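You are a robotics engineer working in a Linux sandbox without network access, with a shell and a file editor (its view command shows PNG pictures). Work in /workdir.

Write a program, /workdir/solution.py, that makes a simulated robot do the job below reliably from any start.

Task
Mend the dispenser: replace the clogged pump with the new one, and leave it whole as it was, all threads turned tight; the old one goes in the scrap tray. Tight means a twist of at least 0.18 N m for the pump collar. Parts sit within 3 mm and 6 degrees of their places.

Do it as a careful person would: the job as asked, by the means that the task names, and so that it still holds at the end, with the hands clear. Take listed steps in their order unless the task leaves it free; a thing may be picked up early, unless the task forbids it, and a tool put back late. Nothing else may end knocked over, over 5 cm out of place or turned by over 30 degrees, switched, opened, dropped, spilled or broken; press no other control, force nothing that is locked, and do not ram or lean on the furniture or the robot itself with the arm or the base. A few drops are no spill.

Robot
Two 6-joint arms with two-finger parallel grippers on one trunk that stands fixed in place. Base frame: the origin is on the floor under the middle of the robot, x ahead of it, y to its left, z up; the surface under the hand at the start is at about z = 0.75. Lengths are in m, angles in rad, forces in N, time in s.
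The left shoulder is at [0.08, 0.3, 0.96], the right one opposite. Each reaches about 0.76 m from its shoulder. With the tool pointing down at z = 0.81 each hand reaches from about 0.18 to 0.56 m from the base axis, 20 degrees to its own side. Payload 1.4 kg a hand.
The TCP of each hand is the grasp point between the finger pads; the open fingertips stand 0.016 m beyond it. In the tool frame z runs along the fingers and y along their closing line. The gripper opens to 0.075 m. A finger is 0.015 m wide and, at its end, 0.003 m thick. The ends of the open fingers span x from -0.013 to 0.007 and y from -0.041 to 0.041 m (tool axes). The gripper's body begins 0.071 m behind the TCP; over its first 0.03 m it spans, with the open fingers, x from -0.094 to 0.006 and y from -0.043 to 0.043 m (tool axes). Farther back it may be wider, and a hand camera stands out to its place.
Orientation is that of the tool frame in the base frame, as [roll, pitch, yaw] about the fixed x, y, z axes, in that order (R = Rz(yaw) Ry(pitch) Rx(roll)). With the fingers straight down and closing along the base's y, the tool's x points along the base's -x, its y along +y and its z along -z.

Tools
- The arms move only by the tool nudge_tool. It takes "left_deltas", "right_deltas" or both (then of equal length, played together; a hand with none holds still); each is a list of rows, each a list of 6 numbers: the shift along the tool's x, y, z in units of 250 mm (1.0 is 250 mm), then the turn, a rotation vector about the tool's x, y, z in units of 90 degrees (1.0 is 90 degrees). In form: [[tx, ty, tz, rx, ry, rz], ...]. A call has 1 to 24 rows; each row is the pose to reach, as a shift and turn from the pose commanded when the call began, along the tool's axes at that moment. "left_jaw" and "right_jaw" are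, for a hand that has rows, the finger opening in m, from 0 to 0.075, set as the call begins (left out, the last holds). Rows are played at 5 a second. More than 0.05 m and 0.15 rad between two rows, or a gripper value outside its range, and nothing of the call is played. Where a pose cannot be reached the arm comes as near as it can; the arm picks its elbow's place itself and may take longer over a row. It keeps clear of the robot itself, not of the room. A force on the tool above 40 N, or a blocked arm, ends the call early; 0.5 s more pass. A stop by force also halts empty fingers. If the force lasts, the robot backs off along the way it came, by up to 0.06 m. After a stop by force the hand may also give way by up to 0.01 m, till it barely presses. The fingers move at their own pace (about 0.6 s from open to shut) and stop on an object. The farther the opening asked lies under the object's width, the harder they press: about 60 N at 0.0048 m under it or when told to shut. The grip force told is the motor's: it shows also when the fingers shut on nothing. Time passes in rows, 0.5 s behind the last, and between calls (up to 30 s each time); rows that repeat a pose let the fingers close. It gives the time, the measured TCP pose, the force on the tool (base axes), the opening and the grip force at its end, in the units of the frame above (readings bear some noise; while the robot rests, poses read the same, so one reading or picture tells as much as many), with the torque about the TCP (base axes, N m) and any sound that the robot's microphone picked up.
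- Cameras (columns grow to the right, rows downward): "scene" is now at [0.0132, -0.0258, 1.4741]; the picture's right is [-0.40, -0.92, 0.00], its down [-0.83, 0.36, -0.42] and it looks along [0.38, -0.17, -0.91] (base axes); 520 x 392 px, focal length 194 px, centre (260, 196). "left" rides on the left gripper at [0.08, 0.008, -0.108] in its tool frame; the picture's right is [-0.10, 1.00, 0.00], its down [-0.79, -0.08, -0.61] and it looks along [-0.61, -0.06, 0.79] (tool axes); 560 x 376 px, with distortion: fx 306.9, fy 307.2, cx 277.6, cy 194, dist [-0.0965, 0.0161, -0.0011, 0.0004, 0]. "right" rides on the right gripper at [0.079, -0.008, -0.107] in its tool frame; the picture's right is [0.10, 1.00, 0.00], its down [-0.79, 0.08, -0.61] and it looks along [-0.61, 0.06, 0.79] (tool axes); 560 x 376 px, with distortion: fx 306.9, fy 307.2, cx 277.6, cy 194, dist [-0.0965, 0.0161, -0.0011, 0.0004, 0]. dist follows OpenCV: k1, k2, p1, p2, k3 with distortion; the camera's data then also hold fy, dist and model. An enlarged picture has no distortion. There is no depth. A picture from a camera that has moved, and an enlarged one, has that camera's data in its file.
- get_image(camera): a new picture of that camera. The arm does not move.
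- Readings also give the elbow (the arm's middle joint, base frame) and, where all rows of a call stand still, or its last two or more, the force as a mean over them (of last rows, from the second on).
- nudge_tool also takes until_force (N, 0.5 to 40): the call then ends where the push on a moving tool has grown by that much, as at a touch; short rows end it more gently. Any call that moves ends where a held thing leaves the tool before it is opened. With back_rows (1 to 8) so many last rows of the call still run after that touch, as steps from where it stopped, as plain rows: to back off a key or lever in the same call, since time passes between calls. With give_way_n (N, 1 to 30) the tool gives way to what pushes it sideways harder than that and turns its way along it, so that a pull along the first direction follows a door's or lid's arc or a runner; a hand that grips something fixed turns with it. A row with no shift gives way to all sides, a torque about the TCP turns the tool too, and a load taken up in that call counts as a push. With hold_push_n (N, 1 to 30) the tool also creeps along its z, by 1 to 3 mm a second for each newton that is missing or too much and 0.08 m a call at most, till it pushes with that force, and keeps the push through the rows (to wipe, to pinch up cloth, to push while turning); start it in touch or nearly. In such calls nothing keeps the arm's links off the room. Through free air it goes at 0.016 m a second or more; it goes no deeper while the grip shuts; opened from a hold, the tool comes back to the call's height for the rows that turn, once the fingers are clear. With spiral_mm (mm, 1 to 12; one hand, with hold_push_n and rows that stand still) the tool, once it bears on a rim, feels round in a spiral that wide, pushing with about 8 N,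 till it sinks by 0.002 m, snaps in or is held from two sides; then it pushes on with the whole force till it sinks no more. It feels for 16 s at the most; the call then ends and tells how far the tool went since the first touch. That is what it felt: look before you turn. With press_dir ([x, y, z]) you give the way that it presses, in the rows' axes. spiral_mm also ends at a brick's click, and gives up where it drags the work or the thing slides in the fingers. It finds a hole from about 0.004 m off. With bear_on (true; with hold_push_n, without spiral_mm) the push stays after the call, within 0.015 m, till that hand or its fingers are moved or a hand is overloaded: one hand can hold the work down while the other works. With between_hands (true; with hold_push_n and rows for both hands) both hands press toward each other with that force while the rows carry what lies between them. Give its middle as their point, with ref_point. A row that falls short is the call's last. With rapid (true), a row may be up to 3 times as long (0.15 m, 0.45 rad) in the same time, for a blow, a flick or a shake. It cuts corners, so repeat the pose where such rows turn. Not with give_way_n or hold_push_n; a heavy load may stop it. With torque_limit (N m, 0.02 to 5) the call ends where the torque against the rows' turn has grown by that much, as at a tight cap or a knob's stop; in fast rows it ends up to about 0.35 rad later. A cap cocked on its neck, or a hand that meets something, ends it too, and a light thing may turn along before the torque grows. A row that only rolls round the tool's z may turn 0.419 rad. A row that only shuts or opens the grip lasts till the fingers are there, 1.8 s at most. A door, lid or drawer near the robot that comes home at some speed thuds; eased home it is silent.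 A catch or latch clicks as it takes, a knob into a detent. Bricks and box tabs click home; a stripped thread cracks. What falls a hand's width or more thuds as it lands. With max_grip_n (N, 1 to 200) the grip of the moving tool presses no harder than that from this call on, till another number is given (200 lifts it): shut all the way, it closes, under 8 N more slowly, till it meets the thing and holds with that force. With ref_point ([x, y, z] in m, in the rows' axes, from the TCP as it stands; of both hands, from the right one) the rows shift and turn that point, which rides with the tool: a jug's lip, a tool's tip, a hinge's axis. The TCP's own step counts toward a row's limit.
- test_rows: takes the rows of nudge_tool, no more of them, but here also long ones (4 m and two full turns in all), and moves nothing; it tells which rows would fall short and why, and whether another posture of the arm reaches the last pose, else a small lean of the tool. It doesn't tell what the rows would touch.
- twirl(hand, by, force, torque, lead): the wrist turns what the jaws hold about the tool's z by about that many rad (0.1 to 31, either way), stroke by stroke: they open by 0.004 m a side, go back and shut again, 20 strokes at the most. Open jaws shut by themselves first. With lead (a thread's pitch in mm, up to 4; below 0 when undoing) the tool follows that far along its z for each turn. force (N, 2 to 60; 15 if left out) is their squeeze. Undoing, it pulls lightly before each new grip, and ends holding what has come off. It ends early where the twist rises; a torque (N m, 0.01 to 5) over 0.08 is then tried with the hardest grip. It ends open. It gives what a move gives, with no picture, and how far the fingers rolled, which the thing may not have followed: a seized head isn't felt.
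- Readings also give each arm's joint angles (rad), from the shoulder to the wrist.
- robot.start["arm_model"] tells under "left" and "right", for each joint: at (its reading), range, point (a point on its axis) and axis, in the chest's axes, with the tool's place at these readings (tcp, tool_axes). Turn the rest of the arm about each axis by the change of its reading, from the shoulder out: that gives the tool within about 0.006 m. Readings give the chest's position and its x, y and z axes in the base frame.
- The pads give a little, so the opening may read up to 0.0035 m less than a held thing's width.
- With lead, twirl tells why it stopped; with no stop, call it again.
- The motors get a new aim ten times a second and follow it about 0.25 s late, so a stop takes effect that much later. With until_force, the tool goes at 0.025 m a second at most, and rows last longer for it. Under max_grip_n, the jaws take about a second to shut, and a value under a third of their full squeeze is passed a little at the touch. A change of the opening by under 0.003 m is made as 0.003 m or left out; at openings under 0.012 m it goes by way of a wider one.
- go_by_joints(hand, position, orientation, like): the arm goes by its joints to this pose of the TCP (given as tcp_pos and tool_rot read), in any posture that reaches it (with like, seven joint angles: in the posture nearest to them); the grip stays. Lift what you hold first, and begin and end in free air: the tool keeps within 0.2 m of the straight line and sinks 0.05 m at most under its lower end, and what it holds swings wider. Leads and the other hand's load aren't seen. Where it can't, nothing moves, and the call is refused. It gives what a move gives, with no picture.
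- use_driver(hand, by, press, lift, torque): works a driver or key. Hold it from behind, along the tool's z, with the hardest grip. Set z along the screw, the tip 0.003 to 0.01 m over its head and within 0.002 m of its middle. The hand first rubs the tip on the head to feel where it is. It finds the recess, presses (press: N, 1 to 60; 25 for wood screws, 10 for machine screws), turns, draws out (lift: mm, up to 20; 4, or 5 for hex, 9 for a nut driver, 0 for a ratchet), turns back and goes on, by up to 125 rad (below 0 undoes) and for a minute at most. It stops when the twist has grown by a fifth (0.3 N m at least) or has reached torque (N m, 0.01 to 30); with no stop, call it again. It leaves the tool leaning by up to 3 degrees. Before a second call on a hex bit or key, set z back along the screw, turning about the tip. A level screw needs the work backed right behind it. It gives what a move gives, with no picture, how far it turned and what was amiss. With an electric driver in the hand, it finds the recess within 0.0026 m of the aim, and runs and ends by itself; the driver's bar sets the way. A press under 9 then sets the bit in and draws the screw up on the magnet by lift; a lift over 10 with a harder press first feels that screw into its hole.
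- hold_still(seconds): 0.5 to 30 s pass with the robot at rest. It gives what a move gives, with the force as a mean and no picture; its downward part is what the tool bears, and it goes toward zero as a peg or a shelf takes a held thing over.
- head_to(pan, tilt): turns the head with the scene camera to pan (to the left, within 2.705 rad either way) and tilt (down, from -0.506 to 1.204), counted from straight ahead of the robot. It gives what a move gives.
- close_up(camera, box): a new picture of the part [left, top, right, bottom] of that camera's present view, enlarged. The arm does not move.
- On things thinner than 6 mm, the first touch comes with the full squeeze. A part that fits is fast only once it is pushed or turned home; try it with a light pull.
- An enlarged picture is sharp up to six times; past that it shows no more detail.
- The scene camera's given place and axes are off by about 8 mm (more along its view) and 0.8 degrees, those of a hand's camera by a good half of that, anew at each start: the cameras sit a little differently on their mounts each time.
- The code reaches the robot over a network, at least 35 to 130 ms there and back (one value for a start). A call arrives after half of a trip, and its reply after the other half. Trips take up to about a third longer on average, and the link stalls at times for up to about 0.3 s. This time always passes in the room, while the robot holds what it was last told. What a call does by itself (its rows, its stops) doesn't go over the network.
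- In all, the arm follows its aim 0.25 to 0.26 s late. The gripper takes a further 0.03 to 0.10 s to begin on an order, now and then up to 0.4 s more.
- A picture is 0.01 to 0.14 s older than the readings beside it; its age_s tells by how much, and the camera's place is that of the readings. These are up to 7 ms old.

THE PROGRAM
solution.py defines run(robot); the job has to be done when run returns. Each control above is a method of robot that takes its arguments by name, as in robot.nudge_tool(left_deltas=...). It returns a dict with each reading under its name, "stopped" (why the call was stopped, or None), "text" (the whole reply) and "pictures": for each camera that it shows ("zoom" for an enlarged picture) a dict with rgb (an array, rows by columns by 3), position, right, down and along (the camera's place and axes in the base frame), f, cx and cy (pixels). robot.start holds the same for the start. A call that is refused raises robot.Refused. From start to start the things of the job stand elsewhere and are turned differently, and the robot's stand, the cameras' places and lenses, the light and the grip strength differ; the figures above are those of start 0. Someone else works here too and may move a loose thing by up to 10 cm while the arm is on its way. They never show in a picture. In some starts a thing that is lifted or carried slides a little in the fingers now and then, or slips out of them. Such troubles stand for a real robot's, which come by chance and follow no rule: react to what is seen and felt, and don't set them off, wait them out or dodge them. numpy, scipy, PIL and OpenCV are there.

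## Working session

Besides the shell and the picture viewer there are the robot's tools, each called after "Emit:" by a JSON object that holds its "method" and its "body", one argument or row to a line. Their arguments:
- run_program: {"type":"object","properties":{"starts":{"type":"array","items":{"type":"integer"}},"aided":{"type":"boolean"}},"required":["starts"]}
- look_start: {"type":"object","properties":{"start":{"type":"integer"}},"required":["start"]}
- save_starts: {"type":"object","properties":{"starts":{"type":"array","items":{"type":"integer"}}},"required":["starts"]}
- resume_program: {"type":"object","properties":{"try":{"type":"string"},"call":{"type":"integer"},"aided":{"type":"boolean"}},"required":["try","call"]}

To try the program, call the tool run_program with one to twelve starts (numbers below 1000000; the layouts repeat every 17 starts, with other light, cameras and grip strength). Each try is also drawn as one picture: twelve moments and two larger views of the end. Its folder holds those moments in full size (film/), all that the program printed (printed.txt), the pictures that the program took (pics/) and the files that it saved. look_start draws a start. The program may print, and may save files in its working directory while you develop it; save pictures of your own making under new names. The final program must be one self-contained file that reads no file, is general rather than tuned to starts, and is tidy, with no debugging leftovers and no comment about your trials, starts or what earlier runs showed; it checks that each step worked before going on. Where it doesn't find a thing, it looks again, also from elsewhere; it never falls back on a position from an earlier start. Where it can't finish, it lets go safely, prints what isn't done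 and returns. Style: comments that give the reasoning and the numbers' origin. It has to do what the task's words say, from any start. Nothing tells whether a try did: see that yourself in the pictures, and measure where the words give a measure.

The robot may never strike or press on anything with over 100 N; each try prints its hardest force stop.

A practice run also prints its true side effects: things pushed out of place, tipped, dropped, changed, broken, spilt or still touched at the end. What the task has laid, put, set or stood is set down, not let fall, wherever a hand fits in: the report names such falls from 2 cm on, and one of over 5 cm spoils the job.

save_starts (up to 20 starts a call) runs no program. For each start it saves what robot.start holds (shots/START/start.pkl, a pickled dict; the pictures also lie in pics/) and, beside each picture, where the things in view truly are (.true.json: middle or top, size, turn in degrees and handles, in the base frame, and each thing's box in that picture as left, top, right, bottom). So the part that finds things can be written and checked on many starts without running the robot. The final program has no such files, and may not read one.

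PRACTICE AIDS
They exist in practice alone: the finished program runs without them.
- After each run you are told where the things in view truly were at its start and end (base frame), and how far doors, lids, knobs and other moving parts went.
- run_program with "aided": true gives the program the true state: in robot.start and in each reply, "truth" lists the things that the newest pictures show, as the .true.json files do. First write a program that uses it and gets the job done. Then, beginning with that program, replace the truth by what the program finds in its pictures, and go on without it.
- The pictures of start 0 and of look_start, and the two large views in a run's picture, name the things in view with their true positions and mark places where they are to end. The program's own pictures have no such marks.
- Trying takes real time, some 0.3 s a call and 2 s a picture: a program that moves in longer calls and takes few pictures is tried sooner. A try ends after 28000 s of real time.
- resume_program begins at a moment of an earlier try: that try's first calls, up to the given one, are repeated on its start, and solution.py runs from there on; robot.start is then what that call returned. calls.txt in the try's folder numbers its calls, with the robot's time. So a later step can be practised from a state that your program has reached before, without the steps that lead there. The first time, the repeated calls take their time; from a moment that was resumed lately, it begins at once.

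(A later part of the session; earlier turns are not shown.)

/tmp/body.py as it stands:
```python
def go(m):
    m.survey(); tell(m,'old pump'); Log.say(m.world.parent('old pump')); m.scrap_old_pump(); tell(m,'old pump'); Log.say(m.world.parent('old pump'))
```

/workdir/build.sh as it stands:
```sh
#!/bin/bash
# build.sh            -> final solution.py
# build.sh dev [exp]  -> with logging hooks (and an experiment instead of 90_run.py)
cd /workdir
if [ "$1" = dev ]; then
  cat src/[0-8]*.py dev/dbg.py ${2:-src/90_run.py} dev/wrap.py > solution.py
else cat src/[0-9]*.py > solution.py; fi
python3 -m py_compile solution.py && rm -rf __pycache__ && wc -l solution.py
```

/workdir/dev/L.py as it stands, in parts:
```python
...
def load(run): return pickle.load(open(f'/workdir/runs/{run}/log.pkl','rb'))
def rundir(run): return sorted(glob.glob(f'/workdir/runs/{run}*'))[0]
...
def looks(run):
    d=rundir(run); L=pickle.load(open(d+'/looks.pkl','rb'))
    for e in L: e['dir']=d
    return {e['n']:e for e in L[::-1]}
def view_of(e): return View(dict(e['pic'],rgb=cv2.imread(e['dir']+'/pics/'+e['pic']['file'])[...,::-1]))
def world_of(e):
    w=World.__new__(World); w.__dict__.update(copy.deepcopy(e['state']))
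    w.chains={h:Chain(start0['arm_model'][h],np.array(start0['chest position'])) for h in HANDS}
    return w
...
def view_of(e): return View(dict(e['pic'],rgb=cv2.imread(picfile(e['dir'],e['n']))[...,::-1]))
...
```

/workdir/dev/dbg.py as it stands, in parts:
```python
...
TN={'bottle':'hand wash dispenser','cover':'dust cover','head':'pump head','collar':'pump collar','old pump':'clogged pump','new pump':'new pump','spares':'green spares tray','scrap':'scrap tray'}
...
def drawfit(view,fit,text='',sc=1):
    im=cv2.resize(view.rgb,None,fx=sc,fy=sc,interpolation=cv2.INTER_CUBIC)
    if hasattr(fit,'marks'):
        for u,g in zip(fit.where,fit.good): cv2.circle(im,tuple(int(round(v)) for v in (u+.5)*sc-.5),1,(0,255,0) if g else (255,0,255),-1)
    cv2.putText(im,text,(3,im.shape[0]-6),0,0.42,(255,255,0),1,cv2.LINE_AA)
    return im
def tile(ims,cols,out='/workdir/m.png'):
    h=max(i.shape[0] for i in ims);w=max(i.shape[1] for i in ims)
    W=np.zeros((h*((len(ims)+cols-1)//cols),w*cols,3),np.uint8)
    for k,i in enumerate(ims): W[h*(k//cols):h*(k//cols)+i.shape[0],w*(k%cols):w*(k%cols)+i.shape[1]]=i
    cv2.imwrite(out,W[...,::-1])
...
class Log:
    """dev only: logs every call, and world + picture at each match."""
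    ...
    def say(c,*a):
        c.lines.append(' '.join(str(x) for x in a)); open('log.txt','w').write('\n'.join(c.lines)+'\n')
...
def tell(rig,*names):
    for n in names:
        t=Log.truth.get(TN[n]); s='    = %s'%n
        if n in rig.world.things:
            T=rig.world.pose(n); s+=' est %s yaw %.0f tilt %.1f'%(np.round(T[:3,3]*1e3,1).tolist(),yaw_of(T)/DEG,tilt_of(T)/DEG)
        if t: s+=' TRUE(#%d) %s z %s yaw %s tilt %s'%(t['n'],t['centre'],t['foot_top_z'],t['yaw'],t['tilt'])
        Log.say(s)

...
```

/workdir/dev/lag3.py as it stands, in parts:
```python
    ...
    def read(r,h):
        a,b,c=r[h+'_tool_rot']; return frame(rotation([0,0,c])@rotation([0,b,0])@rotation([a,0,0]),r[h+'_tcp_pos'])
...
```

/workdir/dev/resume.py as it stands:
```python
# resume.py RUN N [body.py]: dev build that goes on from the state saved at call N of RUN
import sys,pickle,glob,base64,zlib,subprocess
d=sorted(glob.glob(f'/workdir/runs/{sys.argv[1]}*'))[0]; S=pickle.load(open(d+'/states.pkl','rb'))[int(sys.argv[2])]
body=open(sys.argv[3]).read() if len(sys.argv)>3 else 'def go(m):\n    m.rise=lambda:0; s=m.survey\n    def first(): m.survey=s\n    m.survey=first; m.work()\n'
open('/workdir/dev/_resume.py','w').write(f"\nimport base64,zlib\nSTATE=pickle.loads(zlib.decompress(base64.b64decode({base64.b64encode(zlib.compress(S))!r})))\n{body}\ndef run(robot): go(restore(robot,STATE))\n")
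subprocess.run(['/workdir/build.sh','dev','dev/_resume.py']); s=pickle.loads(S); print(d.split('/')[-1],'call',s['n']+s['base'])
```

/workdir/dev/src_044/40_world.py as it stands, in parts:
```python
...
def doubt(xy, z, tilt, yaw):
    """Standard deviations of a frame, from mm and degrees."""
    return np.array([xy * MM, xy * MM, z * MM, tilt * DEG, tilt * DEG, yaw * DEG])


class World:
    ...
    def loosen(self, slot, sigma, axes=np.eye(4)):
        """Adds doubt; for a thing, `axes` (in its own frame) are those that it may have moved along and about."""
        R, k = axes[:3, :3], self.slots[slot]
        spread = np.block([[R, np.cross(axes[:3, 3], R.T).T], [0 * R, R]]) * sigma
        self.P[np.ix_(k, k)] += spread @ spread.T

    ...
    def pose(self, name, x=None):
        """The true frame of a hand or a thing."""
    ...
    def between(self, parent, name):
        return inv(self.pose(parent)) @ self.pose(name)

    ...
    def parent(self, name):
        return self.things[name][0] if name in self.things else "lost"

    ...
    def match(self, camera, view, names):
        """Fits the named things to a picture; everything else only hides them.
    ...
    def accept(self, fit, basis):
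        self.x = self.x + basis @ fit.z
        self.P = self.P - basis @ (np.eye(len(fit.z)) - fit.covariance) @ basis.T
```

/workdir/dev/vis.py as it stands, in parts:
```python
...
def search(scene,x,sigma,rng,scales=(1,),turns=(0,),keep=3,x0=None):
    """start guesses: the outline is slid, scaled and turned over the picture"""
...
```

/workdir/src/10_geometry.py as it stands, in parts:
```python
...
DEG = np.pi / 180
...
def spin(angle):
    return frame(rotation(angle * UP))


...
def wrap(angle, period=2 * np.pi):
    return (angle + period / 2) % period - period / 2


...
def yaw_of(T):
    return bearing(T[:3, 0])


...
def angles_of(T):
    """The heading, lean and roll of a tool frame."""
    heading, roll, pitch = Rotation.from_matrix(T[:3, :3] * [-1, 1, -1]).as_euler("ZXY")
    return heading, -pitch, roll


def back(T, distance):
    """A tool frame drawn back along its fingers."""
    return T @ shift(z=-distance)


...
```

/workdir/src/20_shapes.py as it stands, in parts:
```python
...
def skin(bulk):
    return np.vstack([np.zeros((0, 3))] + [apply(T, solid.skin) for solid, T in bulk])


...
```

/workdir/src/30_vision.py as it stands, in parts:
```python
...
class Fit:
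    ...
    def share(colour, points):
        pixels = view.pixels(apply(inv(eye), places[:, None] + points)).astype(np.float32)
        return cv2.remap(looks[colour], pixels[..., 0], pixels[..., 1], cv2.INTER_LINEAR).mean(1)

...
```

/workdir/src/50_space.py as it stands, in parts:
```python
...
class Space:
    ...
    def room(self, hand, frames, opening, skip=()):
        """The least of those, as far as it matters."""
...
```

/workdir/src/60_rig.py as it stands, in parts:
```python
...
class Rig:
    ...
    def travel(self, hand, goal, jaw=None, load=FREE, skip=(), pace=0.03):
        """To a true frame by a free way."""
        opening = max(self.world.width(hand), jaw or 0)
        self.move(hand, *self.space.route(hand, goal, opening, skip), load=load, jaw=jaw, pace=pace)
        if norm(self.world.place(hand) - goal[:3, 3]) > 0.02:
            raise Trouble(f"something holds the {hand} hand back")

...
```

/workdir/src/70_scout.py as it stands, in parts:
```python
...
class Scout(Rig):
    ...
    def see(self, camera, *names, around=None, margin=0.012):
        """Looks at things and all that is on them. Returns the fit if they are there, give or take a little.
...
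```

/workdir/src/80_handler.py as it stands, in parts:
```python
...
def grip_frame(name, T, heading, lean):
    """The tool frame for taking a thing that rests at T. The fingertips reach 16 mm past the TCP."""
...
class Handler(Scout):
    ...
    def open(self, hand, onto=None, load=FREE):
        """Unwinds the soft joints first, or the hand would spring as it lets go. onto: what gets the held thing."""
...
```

View /workdir/m.png

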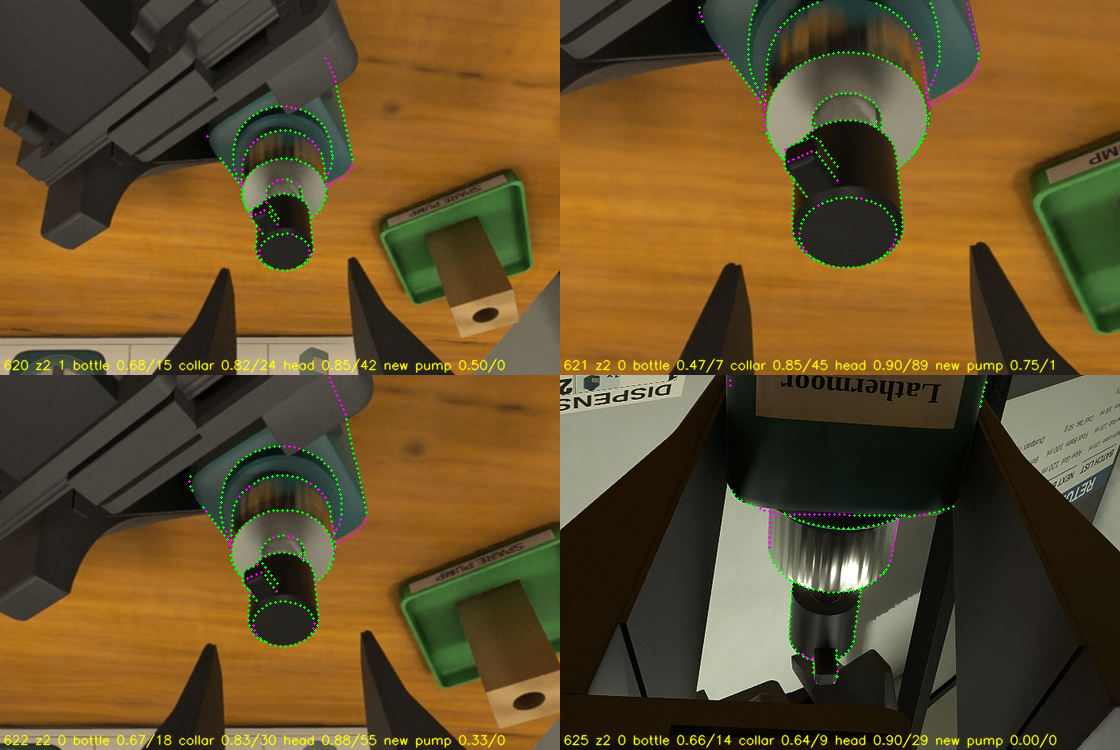

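```bash
cd /workdir/dev; cat > /tmp/a.py <<'E'
from L import *
import re,os
final={'051_start103':-6,'051_start102':-2}
for d in sorted(glob.glob('/workdir/runs/0[345]*')):
    run=os.path.basename(d)
    if not os.path.exists(d+'/looks.pkl'): continue
    log=open(d+'/log.txt').read(); m=re.search(r'>> (?:sits_right|check_seat) head @(\d+)',log)
    if not m or '>> survey  @2' not in log: continue
    n=int(m[1]); Lk={}
    for e in pickle.load(open(d+'/looks.pkl','rb')):
        if n-3<e['n']<=n+4: Lk.setdefault(e['n'],dict(e,dir=d))
    t=Lk[n+1]['truth']; true=final.get(run) if TN['head'] not in t else wrap(t[TN['head']]['yaw']-t[TN['bottle']]['yaw'],90)
    if true is None: continue
    out=[]
    for k in (n+1,n+3):
        e=Lk[k]; w=world_of(e); v=view_of(e); rel=lambda:wrap(yaw_of(w.between('bottle','head'))/DEG,90)
        before=rel(); w.loosen('head',doubt(0,0,0,8))
        if e['camera']=='left': w.loosen('bottle',doubt(0,0,0,8))
        fit,basis=w.match(e['camera'],v,e['names']); w.accept(fit,basis); i=w.slots['head'][5]
        out.append('%s %.1f->%.1f +-%.1f'%(e['camera'],before,rel(),np.sqrt(w.P[i,i])/DEG))
    print(run,'true',true,' | '.join(out),'nozzle vs holder %.0f'%wrap(yaw_of(w.pose('head'))/DEG-90-angles_of(w.pose('right'))[0]/DEG,360))
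E
PYTHONPATH=.:$PYTHONPATH python3 /tmp/a.py
```

```text
040_start83 true 2.0 left 0.4->1.5 +-1.5 | right 0.4->1.1 +-2.1 nozzle vs holder -178
043_start10 true 1.0 left -0.6->0.1 +-1.8 | right -0.5->-0.7 +-7.7 nozzle vs holder 180
043_start7 true 1.0 left 0.2->-0.4 +-1.1 | right 0.1->-1.0 +-2.3 nozzle vs holder 89
045_start1 true 2.0 left 1.4->0.9 +-1.2 | right 1.4->3.1 +-2.8 nozzle vs holder -87
045_start3 true -1.0 left -1.5->-0.5 +-1.5 | right -1.5->-2.8 +-7.2 nozzle vs holder 178
045_start5 true 2.0 left -0.3->0.7 +-1.1 | right -0.3->-0.0 +-2.5 nozzle vs holder 89
046_start0 true 5.0 left 1.8->4.5 +-1.8 | right 1.9->0.6 +-7.4 nozzle vs holder 180
046_start2 true -1.0 left -1.8->-2.3 +-1.0 | right -1.8->-2.1 +-2.6 nozzle vs holder 86
046_start4 true 0.0 left 0.6->-1.9 +-1.2 | right 0.6->-0.4 +-2.6 nozzle vs holder -92
051_start102 true -2 left 0.2->-1.9 +-1.3 | right 0.1->-1.2 +-7.2 nozzle vs holder 177
051_start103 true -6 left 0.2->-2.4 +-1.5 | right 0.2->0.8 +-1.4 nozzle vs holder 176
```

```bash
cd /workdir/dev; cat > /tmp/a.py <<'E'
from L import *
d=rundir('051_start103'); Lk={}
for e in pickle.load(open(d+'/looks.pkl','rb')):
    if e['n']>=599 and 'head' in e['names']: Lk.setdefault(e['n'],dict(e,dir=d))
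for k,e in Lk.items():
    w=world_of(e); v=view_of(e); rel=lambda:wrap(yaw_of(w.between('bottle','head'))/DEG,90)
    if w.parent('head')!='bottle': continue
    before=rel(); w.loosen('head',doubt(0,0,0,8)); w.loosen('bottle',doubt(0,0,0,8 if e['camera']=='left' else 1))
    fit,basis=w.match(e['camera'],v,e['names']); w.accept(fit,basis); i=w.slots['head'][5]
    if np.sqrt(w.P[i,i])/DEG<4: print(k,'%s %.1f->%.1f +-%.1f'%(e['camera'],before,rel(),np.sqrt(w.P[i,i])/DEG),end=' | ')
E
PYTHONPATH=.:$PYTHONPATH python3 /tmp/a.py
```

```text
599 left -10.1->-12.2 +-2.1 | 600 left -10.1->-12.5 +-1.0 | 602 left -9.7->-11.2 +-1.5 | 604 left -9.7->-13.7 +-1.1 | 609 left -9.7->-14.4 +-1.1 | 620 left 0.0->-2.6 +-2.0 | 621 left -0.0->-2.4 +-1.0 | 622 left 0.2->-2.4 +-1.5 | 623 left 0.2->-2.2 +-1.5 | 624 right 0.2->0.7 +-1.5 | 625 right 0.2->0.9 +-1.4 | 645 right 0.0->1.0 +-1.4 | 646 left 0.0->-3.5 +-1.6 | 651 right -0.0->-2.5 +-1.4 | 652 left -0.0->-3.7 +-1.7 | 655 right -0.0->0.7 +-1.8 | 656 left -0.1->-2.8 +-2.3 | 661 right -0.1->-0.4 +-1.7 | 662 left -0.1->-2.3 +-2.6 | 672 right -0.1->-1.3 +-1.4 | 680 left -0.1->-2.8 +-2.2 | 681 left -0.1->-2.6 +-2.1 | 682 right -0.1->0.4 +-1.4 | 683 right -0.1->0.3 +-1.3 | 
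```

```bash
cd /workdir/dev; cat > /tmp/a.py <<'E'
from L import *
d=rundir('051_start103'); Lk={}
for e in pickle.load(open(d+'/looks.pkl','rb')):
    if e['n']>=599 and 'head' in e['names']: Lk.setdefault(e['n'],dict(e,dir=d))
ims=[]
for k in (620,621,622,625,645,683):
    e=Lk[k]; v=view_of(e); out=[]; top=None
    for a in (-3,0,3,6,9):
        w=world_of(e); T=w.pose('head'); rel=lambda:wrap(yaw_of(w.between('bottle','head'))/DEG,90)
        p,B=w.things['bottle']; w.things['bottle']=p,B@spin(a*DEG); p,H=w.things['head']; w.things['head']=p,spin(-a*DEG)@H
        w.loosen('head',doubt(0,0,0,4)); w.loosen('bottle',doubt(1,0,0,.3))
        fit,basis=w.match(e['camera'],v,e['names']); w.accept(fit,basis)
        out.append('%d: rel %.1f sc %.0f b %.2f'%(a,rel(),fit.score,fit.share['bottle']))
        if a==6 and k in(620,621,625,683): ims.append(drawfit(v,fit,str(k)))
    print(k,' | '.join(out))
tile(ims,2)
E
PYTHONPATH=.:$PYTHONPATH python3 /tmp/a.py
```

```text
620 -3: rel 1.7 sc 78 b 0.46 | 0: rel -1.8 sc 87 b 0.71 | 3: rel -3.5 sc 92 b 0.81 | 6: rel -6.4 sc 83 b 0.55 | 9: rel -9.5 sc 78 b 0.45
621 -3: rel 2.1 sc 139 b 0.39 | 0: rel -1.2 sc 148 b 0.65 | 3: rel -3.8 sc 155 b 0.78 | 6: rel -6.5 sc 146 b 0.56 | 9: rel -9.8 sc 136 b 0.39
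622 -3: rel 2.5 sc 93 b 0.39 | 0: rel -0.6 sc 104 b 0.66 | 3: rel -3.4 sc 109 b 0.73 | 6: rel -6.5 sc 98 b 0.46 | 9: rel -9.5 sc 92 b 0.41
625 -3: rel 3.8 sc 49 b 0.47 | 0: rel 0.8 sc 56 b 0.66 | 3: rel -2.3 sc 51 b 0.49 | 6: rel -5.2 sc 52 b 0.57 | 9: rel -8.2 sc 43 b 0.39
645 -3: rel 3.9 sc 47 b 0.42 | 0: rel 0.9 sc 58 b 0.67 | 3: rel -2.2 sc 56 b 0.59 | 6: rel -5.1 sc 50 b 0.53 | 9: rel -8.1 sc 43 b 0.41
683 -3: rel 3.2 sc 56 b 0.64 | 0: rel 0.2 sc 62 b 0.83 | 3: rel -2.8 sc 55 b 0.66 | 6: rel -5.8 sc 41 b 0.37 | 9: rel -8.8 sc 41 b 0.37
```

```bash
cd /workdir; cat > /tmp/b.py <<'E'
def go(m):
    w=m.world
    m.see('left','bottle'); tell(m,'head','bottle')
    base=angles_of(w.pose('right'))[0]
    for off in (-120,-90,-60,-30,0,30,60,90,120):
      for lean in (12,40):
        try:
            goal=grip_frame('head',w.pose('head'),base+off*DEG,lean*DEG)
            T=back(goal,.06)
            if m.space.room('left',[T],.04)<0: continue
            m.travel('left',T); Log.say('>> VIEW',off,lean,Log.n)
            m.see('left','bottle'); m.see('left','head',around=w.skin('head'),margin=.02); tell(m,'head','bottle')
        except Trouble as t: Log.say(t)
E
python3 dev/resume.py 051_start103 621 /tmp/b.py
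```

```text
2447 solution.py
051_start103 call 621
```

Emit:
{"method": "resume_program", "body": {
  "try": "051_start103",
  "call": 621,
  "aided": true
}}

```text
start 103: the program ran to its end; ended at 817 s after 31 calls; force stops 0; side effects: disp bottle is still touched; picture: runs/052_start103/film.png
truly, at the start (base frame, m): hand wash dispenser middle [0.407, 0.029, 0.81], turned -51.0 degrees; new pump middle [0.49, 0.33, 0.826], turned -56.0 degrees; pump head middle [0.404, 0.027, 0.904], turned -51.0 degrees; pump collar middle [0.407, 0.029, 0.867], turned -51.0 degrees; dust cover middle [0.407, 0.029, 0.884], turned -51.0 degrees; disp scrap top [0.433, -0.36, 0.754], turned -69.0 degrees; scrap tray middle [0.433, -0.36, 0.759], turned -69.0 degrees; green spares tray middle [0.49, 0.33, 0.793], turned -56.0 degrees; crumpled wet wipe middle [0.694, -0.226, 0.762], its own corners [[0.628, -0.187, 0.778], [0.66, -0.263, 0.753], [0.73, -0.28, 0.77], [0.719, -0.183, 0.753]], 54% lying open; fresh wet wipe middle [0.74, -0.341, 0.76], its own corners [[0.664, -0.322, 0.76], [0.665, -0.36, 0.76], [0.815, -0.36, 0.76], [0.814, -0.322, 0.76]], 65% lying open; pack of wet wipes middle [0.74, -0.342, 0.759]; plastic basket middle [0.773, -0.293, 0.788], turned -90.0 degrees; leaflet middle [0.75, 0.085, 0.883], turned -85.0 degrees; folded wet wipe middle [0.808, -0.22, 0.755], its own corners [[0.775, -0.182, 0.753], [0.774, -0.182, 0.753], [0.775, -0.183, 0.754], [0.776, -0.182, 0.754]], 27% lying open; dish cloth middle [0.643, -0.642, 0.751], its own corners [[0.548, -0.543, 0.751], [0.543, -0.731, 0.751], [0.731, -0.738, 0.751], [0.737, -0.55, 0.751]], 100% lying open
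truly, at the end (base frame, m): hand wash dispenser middle [0.362, 0.162, 0.81], turned -52.0 degrees; new pump middle [0.362, 0.162, 0.839], turned -71.0 degrees; pump head middle [0.358, 0.159, 0.904], turned -56.0 degrees; pump collar middle [0.362, 0.162, 0.867], turned 9.0 degrees; dust cover middle [0.357, 0.403, 0.789], turned -38.0 degrees; clogged pump middle [0.434, -0.348, 0.764], turned 179.0 degrees; disp scrap top [0.433, -0.36, 0.754], turned -69.0 degrees; green spares tray middle [0.49, 0.33, 0.793], turned -56.0 degrees; leaflet middle [0.75, 0.085, 0.883], turned -85.0 degrees
```

```bash
cd /workdir; grep -E '^>>|^    =' runs/052_start103/log.txt | cut -c1-150 | sed -e 's/\[[^]]*\]//g' | head -40
```

```text
    = head est  yaw -58 tilt 0.0 TRUE(#1)  z  yaw -56.0 tilt 0
    = bottle est  yaw -58 tilt 0.0 TRUE(#1)  z  yaw -53.0 tilt 0
>> VIEW -120 12 2
    = head est  yaw -56 tilt 0.0 TRUE(#4)  z  yaw -56.0 tilt 0
    = bottle est  yaw -56 tilt 0.0 TRUE(#4)  z  yaw -53.0 tilt 0
>> VIEW -120 40 5
    = head est  yaw -56 tilt 0.1 TRUE(#7)  z  yaw -56.0 tilt 0
    = bottle est  yaw -56 tilt 0.0 TRUE(#7)  z  yaw -53.0 tilt 0
>> VIEW -90 12 8
    = head est  yaw -56 tilt 0.0 TRUE(#10)  z  yaw -56.0 tilt 0
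    = bottle est  yaw -56 tilt 0.0 TRUE(#10)  z  yaw -53.0 tilt 0
>> VIEW -90 40 11
    = head est  yaw -56 tilt 0.1 TRUE(#13)  z  yaw -56.0 tilt 0
    = bottle est  yaw -56 tilt 0.0 TRUE(#13)  z  yaw -53.0 tilt 0
>> VIEW -60 12 14
    = head est  yaw -54 tilt 0.0 TRUE(#16)  z  yaw -56.0 tilt 0
    = bottle est  yaw -54 tilt 0.0 TRUE(#16)  z  yaw -53.0 tilt 0
>> VIEW -60 40 17
    = head est  yaw -57 tilt 0.0 TRUE(#19)  z  yaw -56.0 tilt 0
    = bottle est  yaw -56 tilt 0.0 TRUE(#19)  z  yaw -53.0 tilt 0
>> VIEW -30 12 20
    = head est  yaw -57 tilt 0.0 TRUE(#22)  z  yaw -56.0 tilt 0
    = bottle est  yaw -57 tilt 0.0 TRUE(#22)  z  yaw -52.0 tilt 0
>> VIEW -30 40 23
    = head est  yaw -57 tilt 0.0 TRUE(#25)  z  yaw -56.0 tilt 0
    = bottle est  yaw -57 tilt 0.0 TRUE(#25)  z  yaw -52.0 tilt 0
>> VIEW 0 12 26
    = head est  yaw -57 tilt 0.0 TRUE(#28)  z  yaw -56.0 tilt 0
    = bottle est  yaw -56 tilt 0.0 TRUE(#28)  z  yaw -52.0 tilt 0
>> VIEW 30 12 29
    = head est  yaw -57 tilt 0.0 TRUE(#31)  z  yaw -56.0 tilt 0
    = bottle est  yaw -56 tilt 0.0 TRUE(#31)  z  yaw -52.0 tilt 0
```

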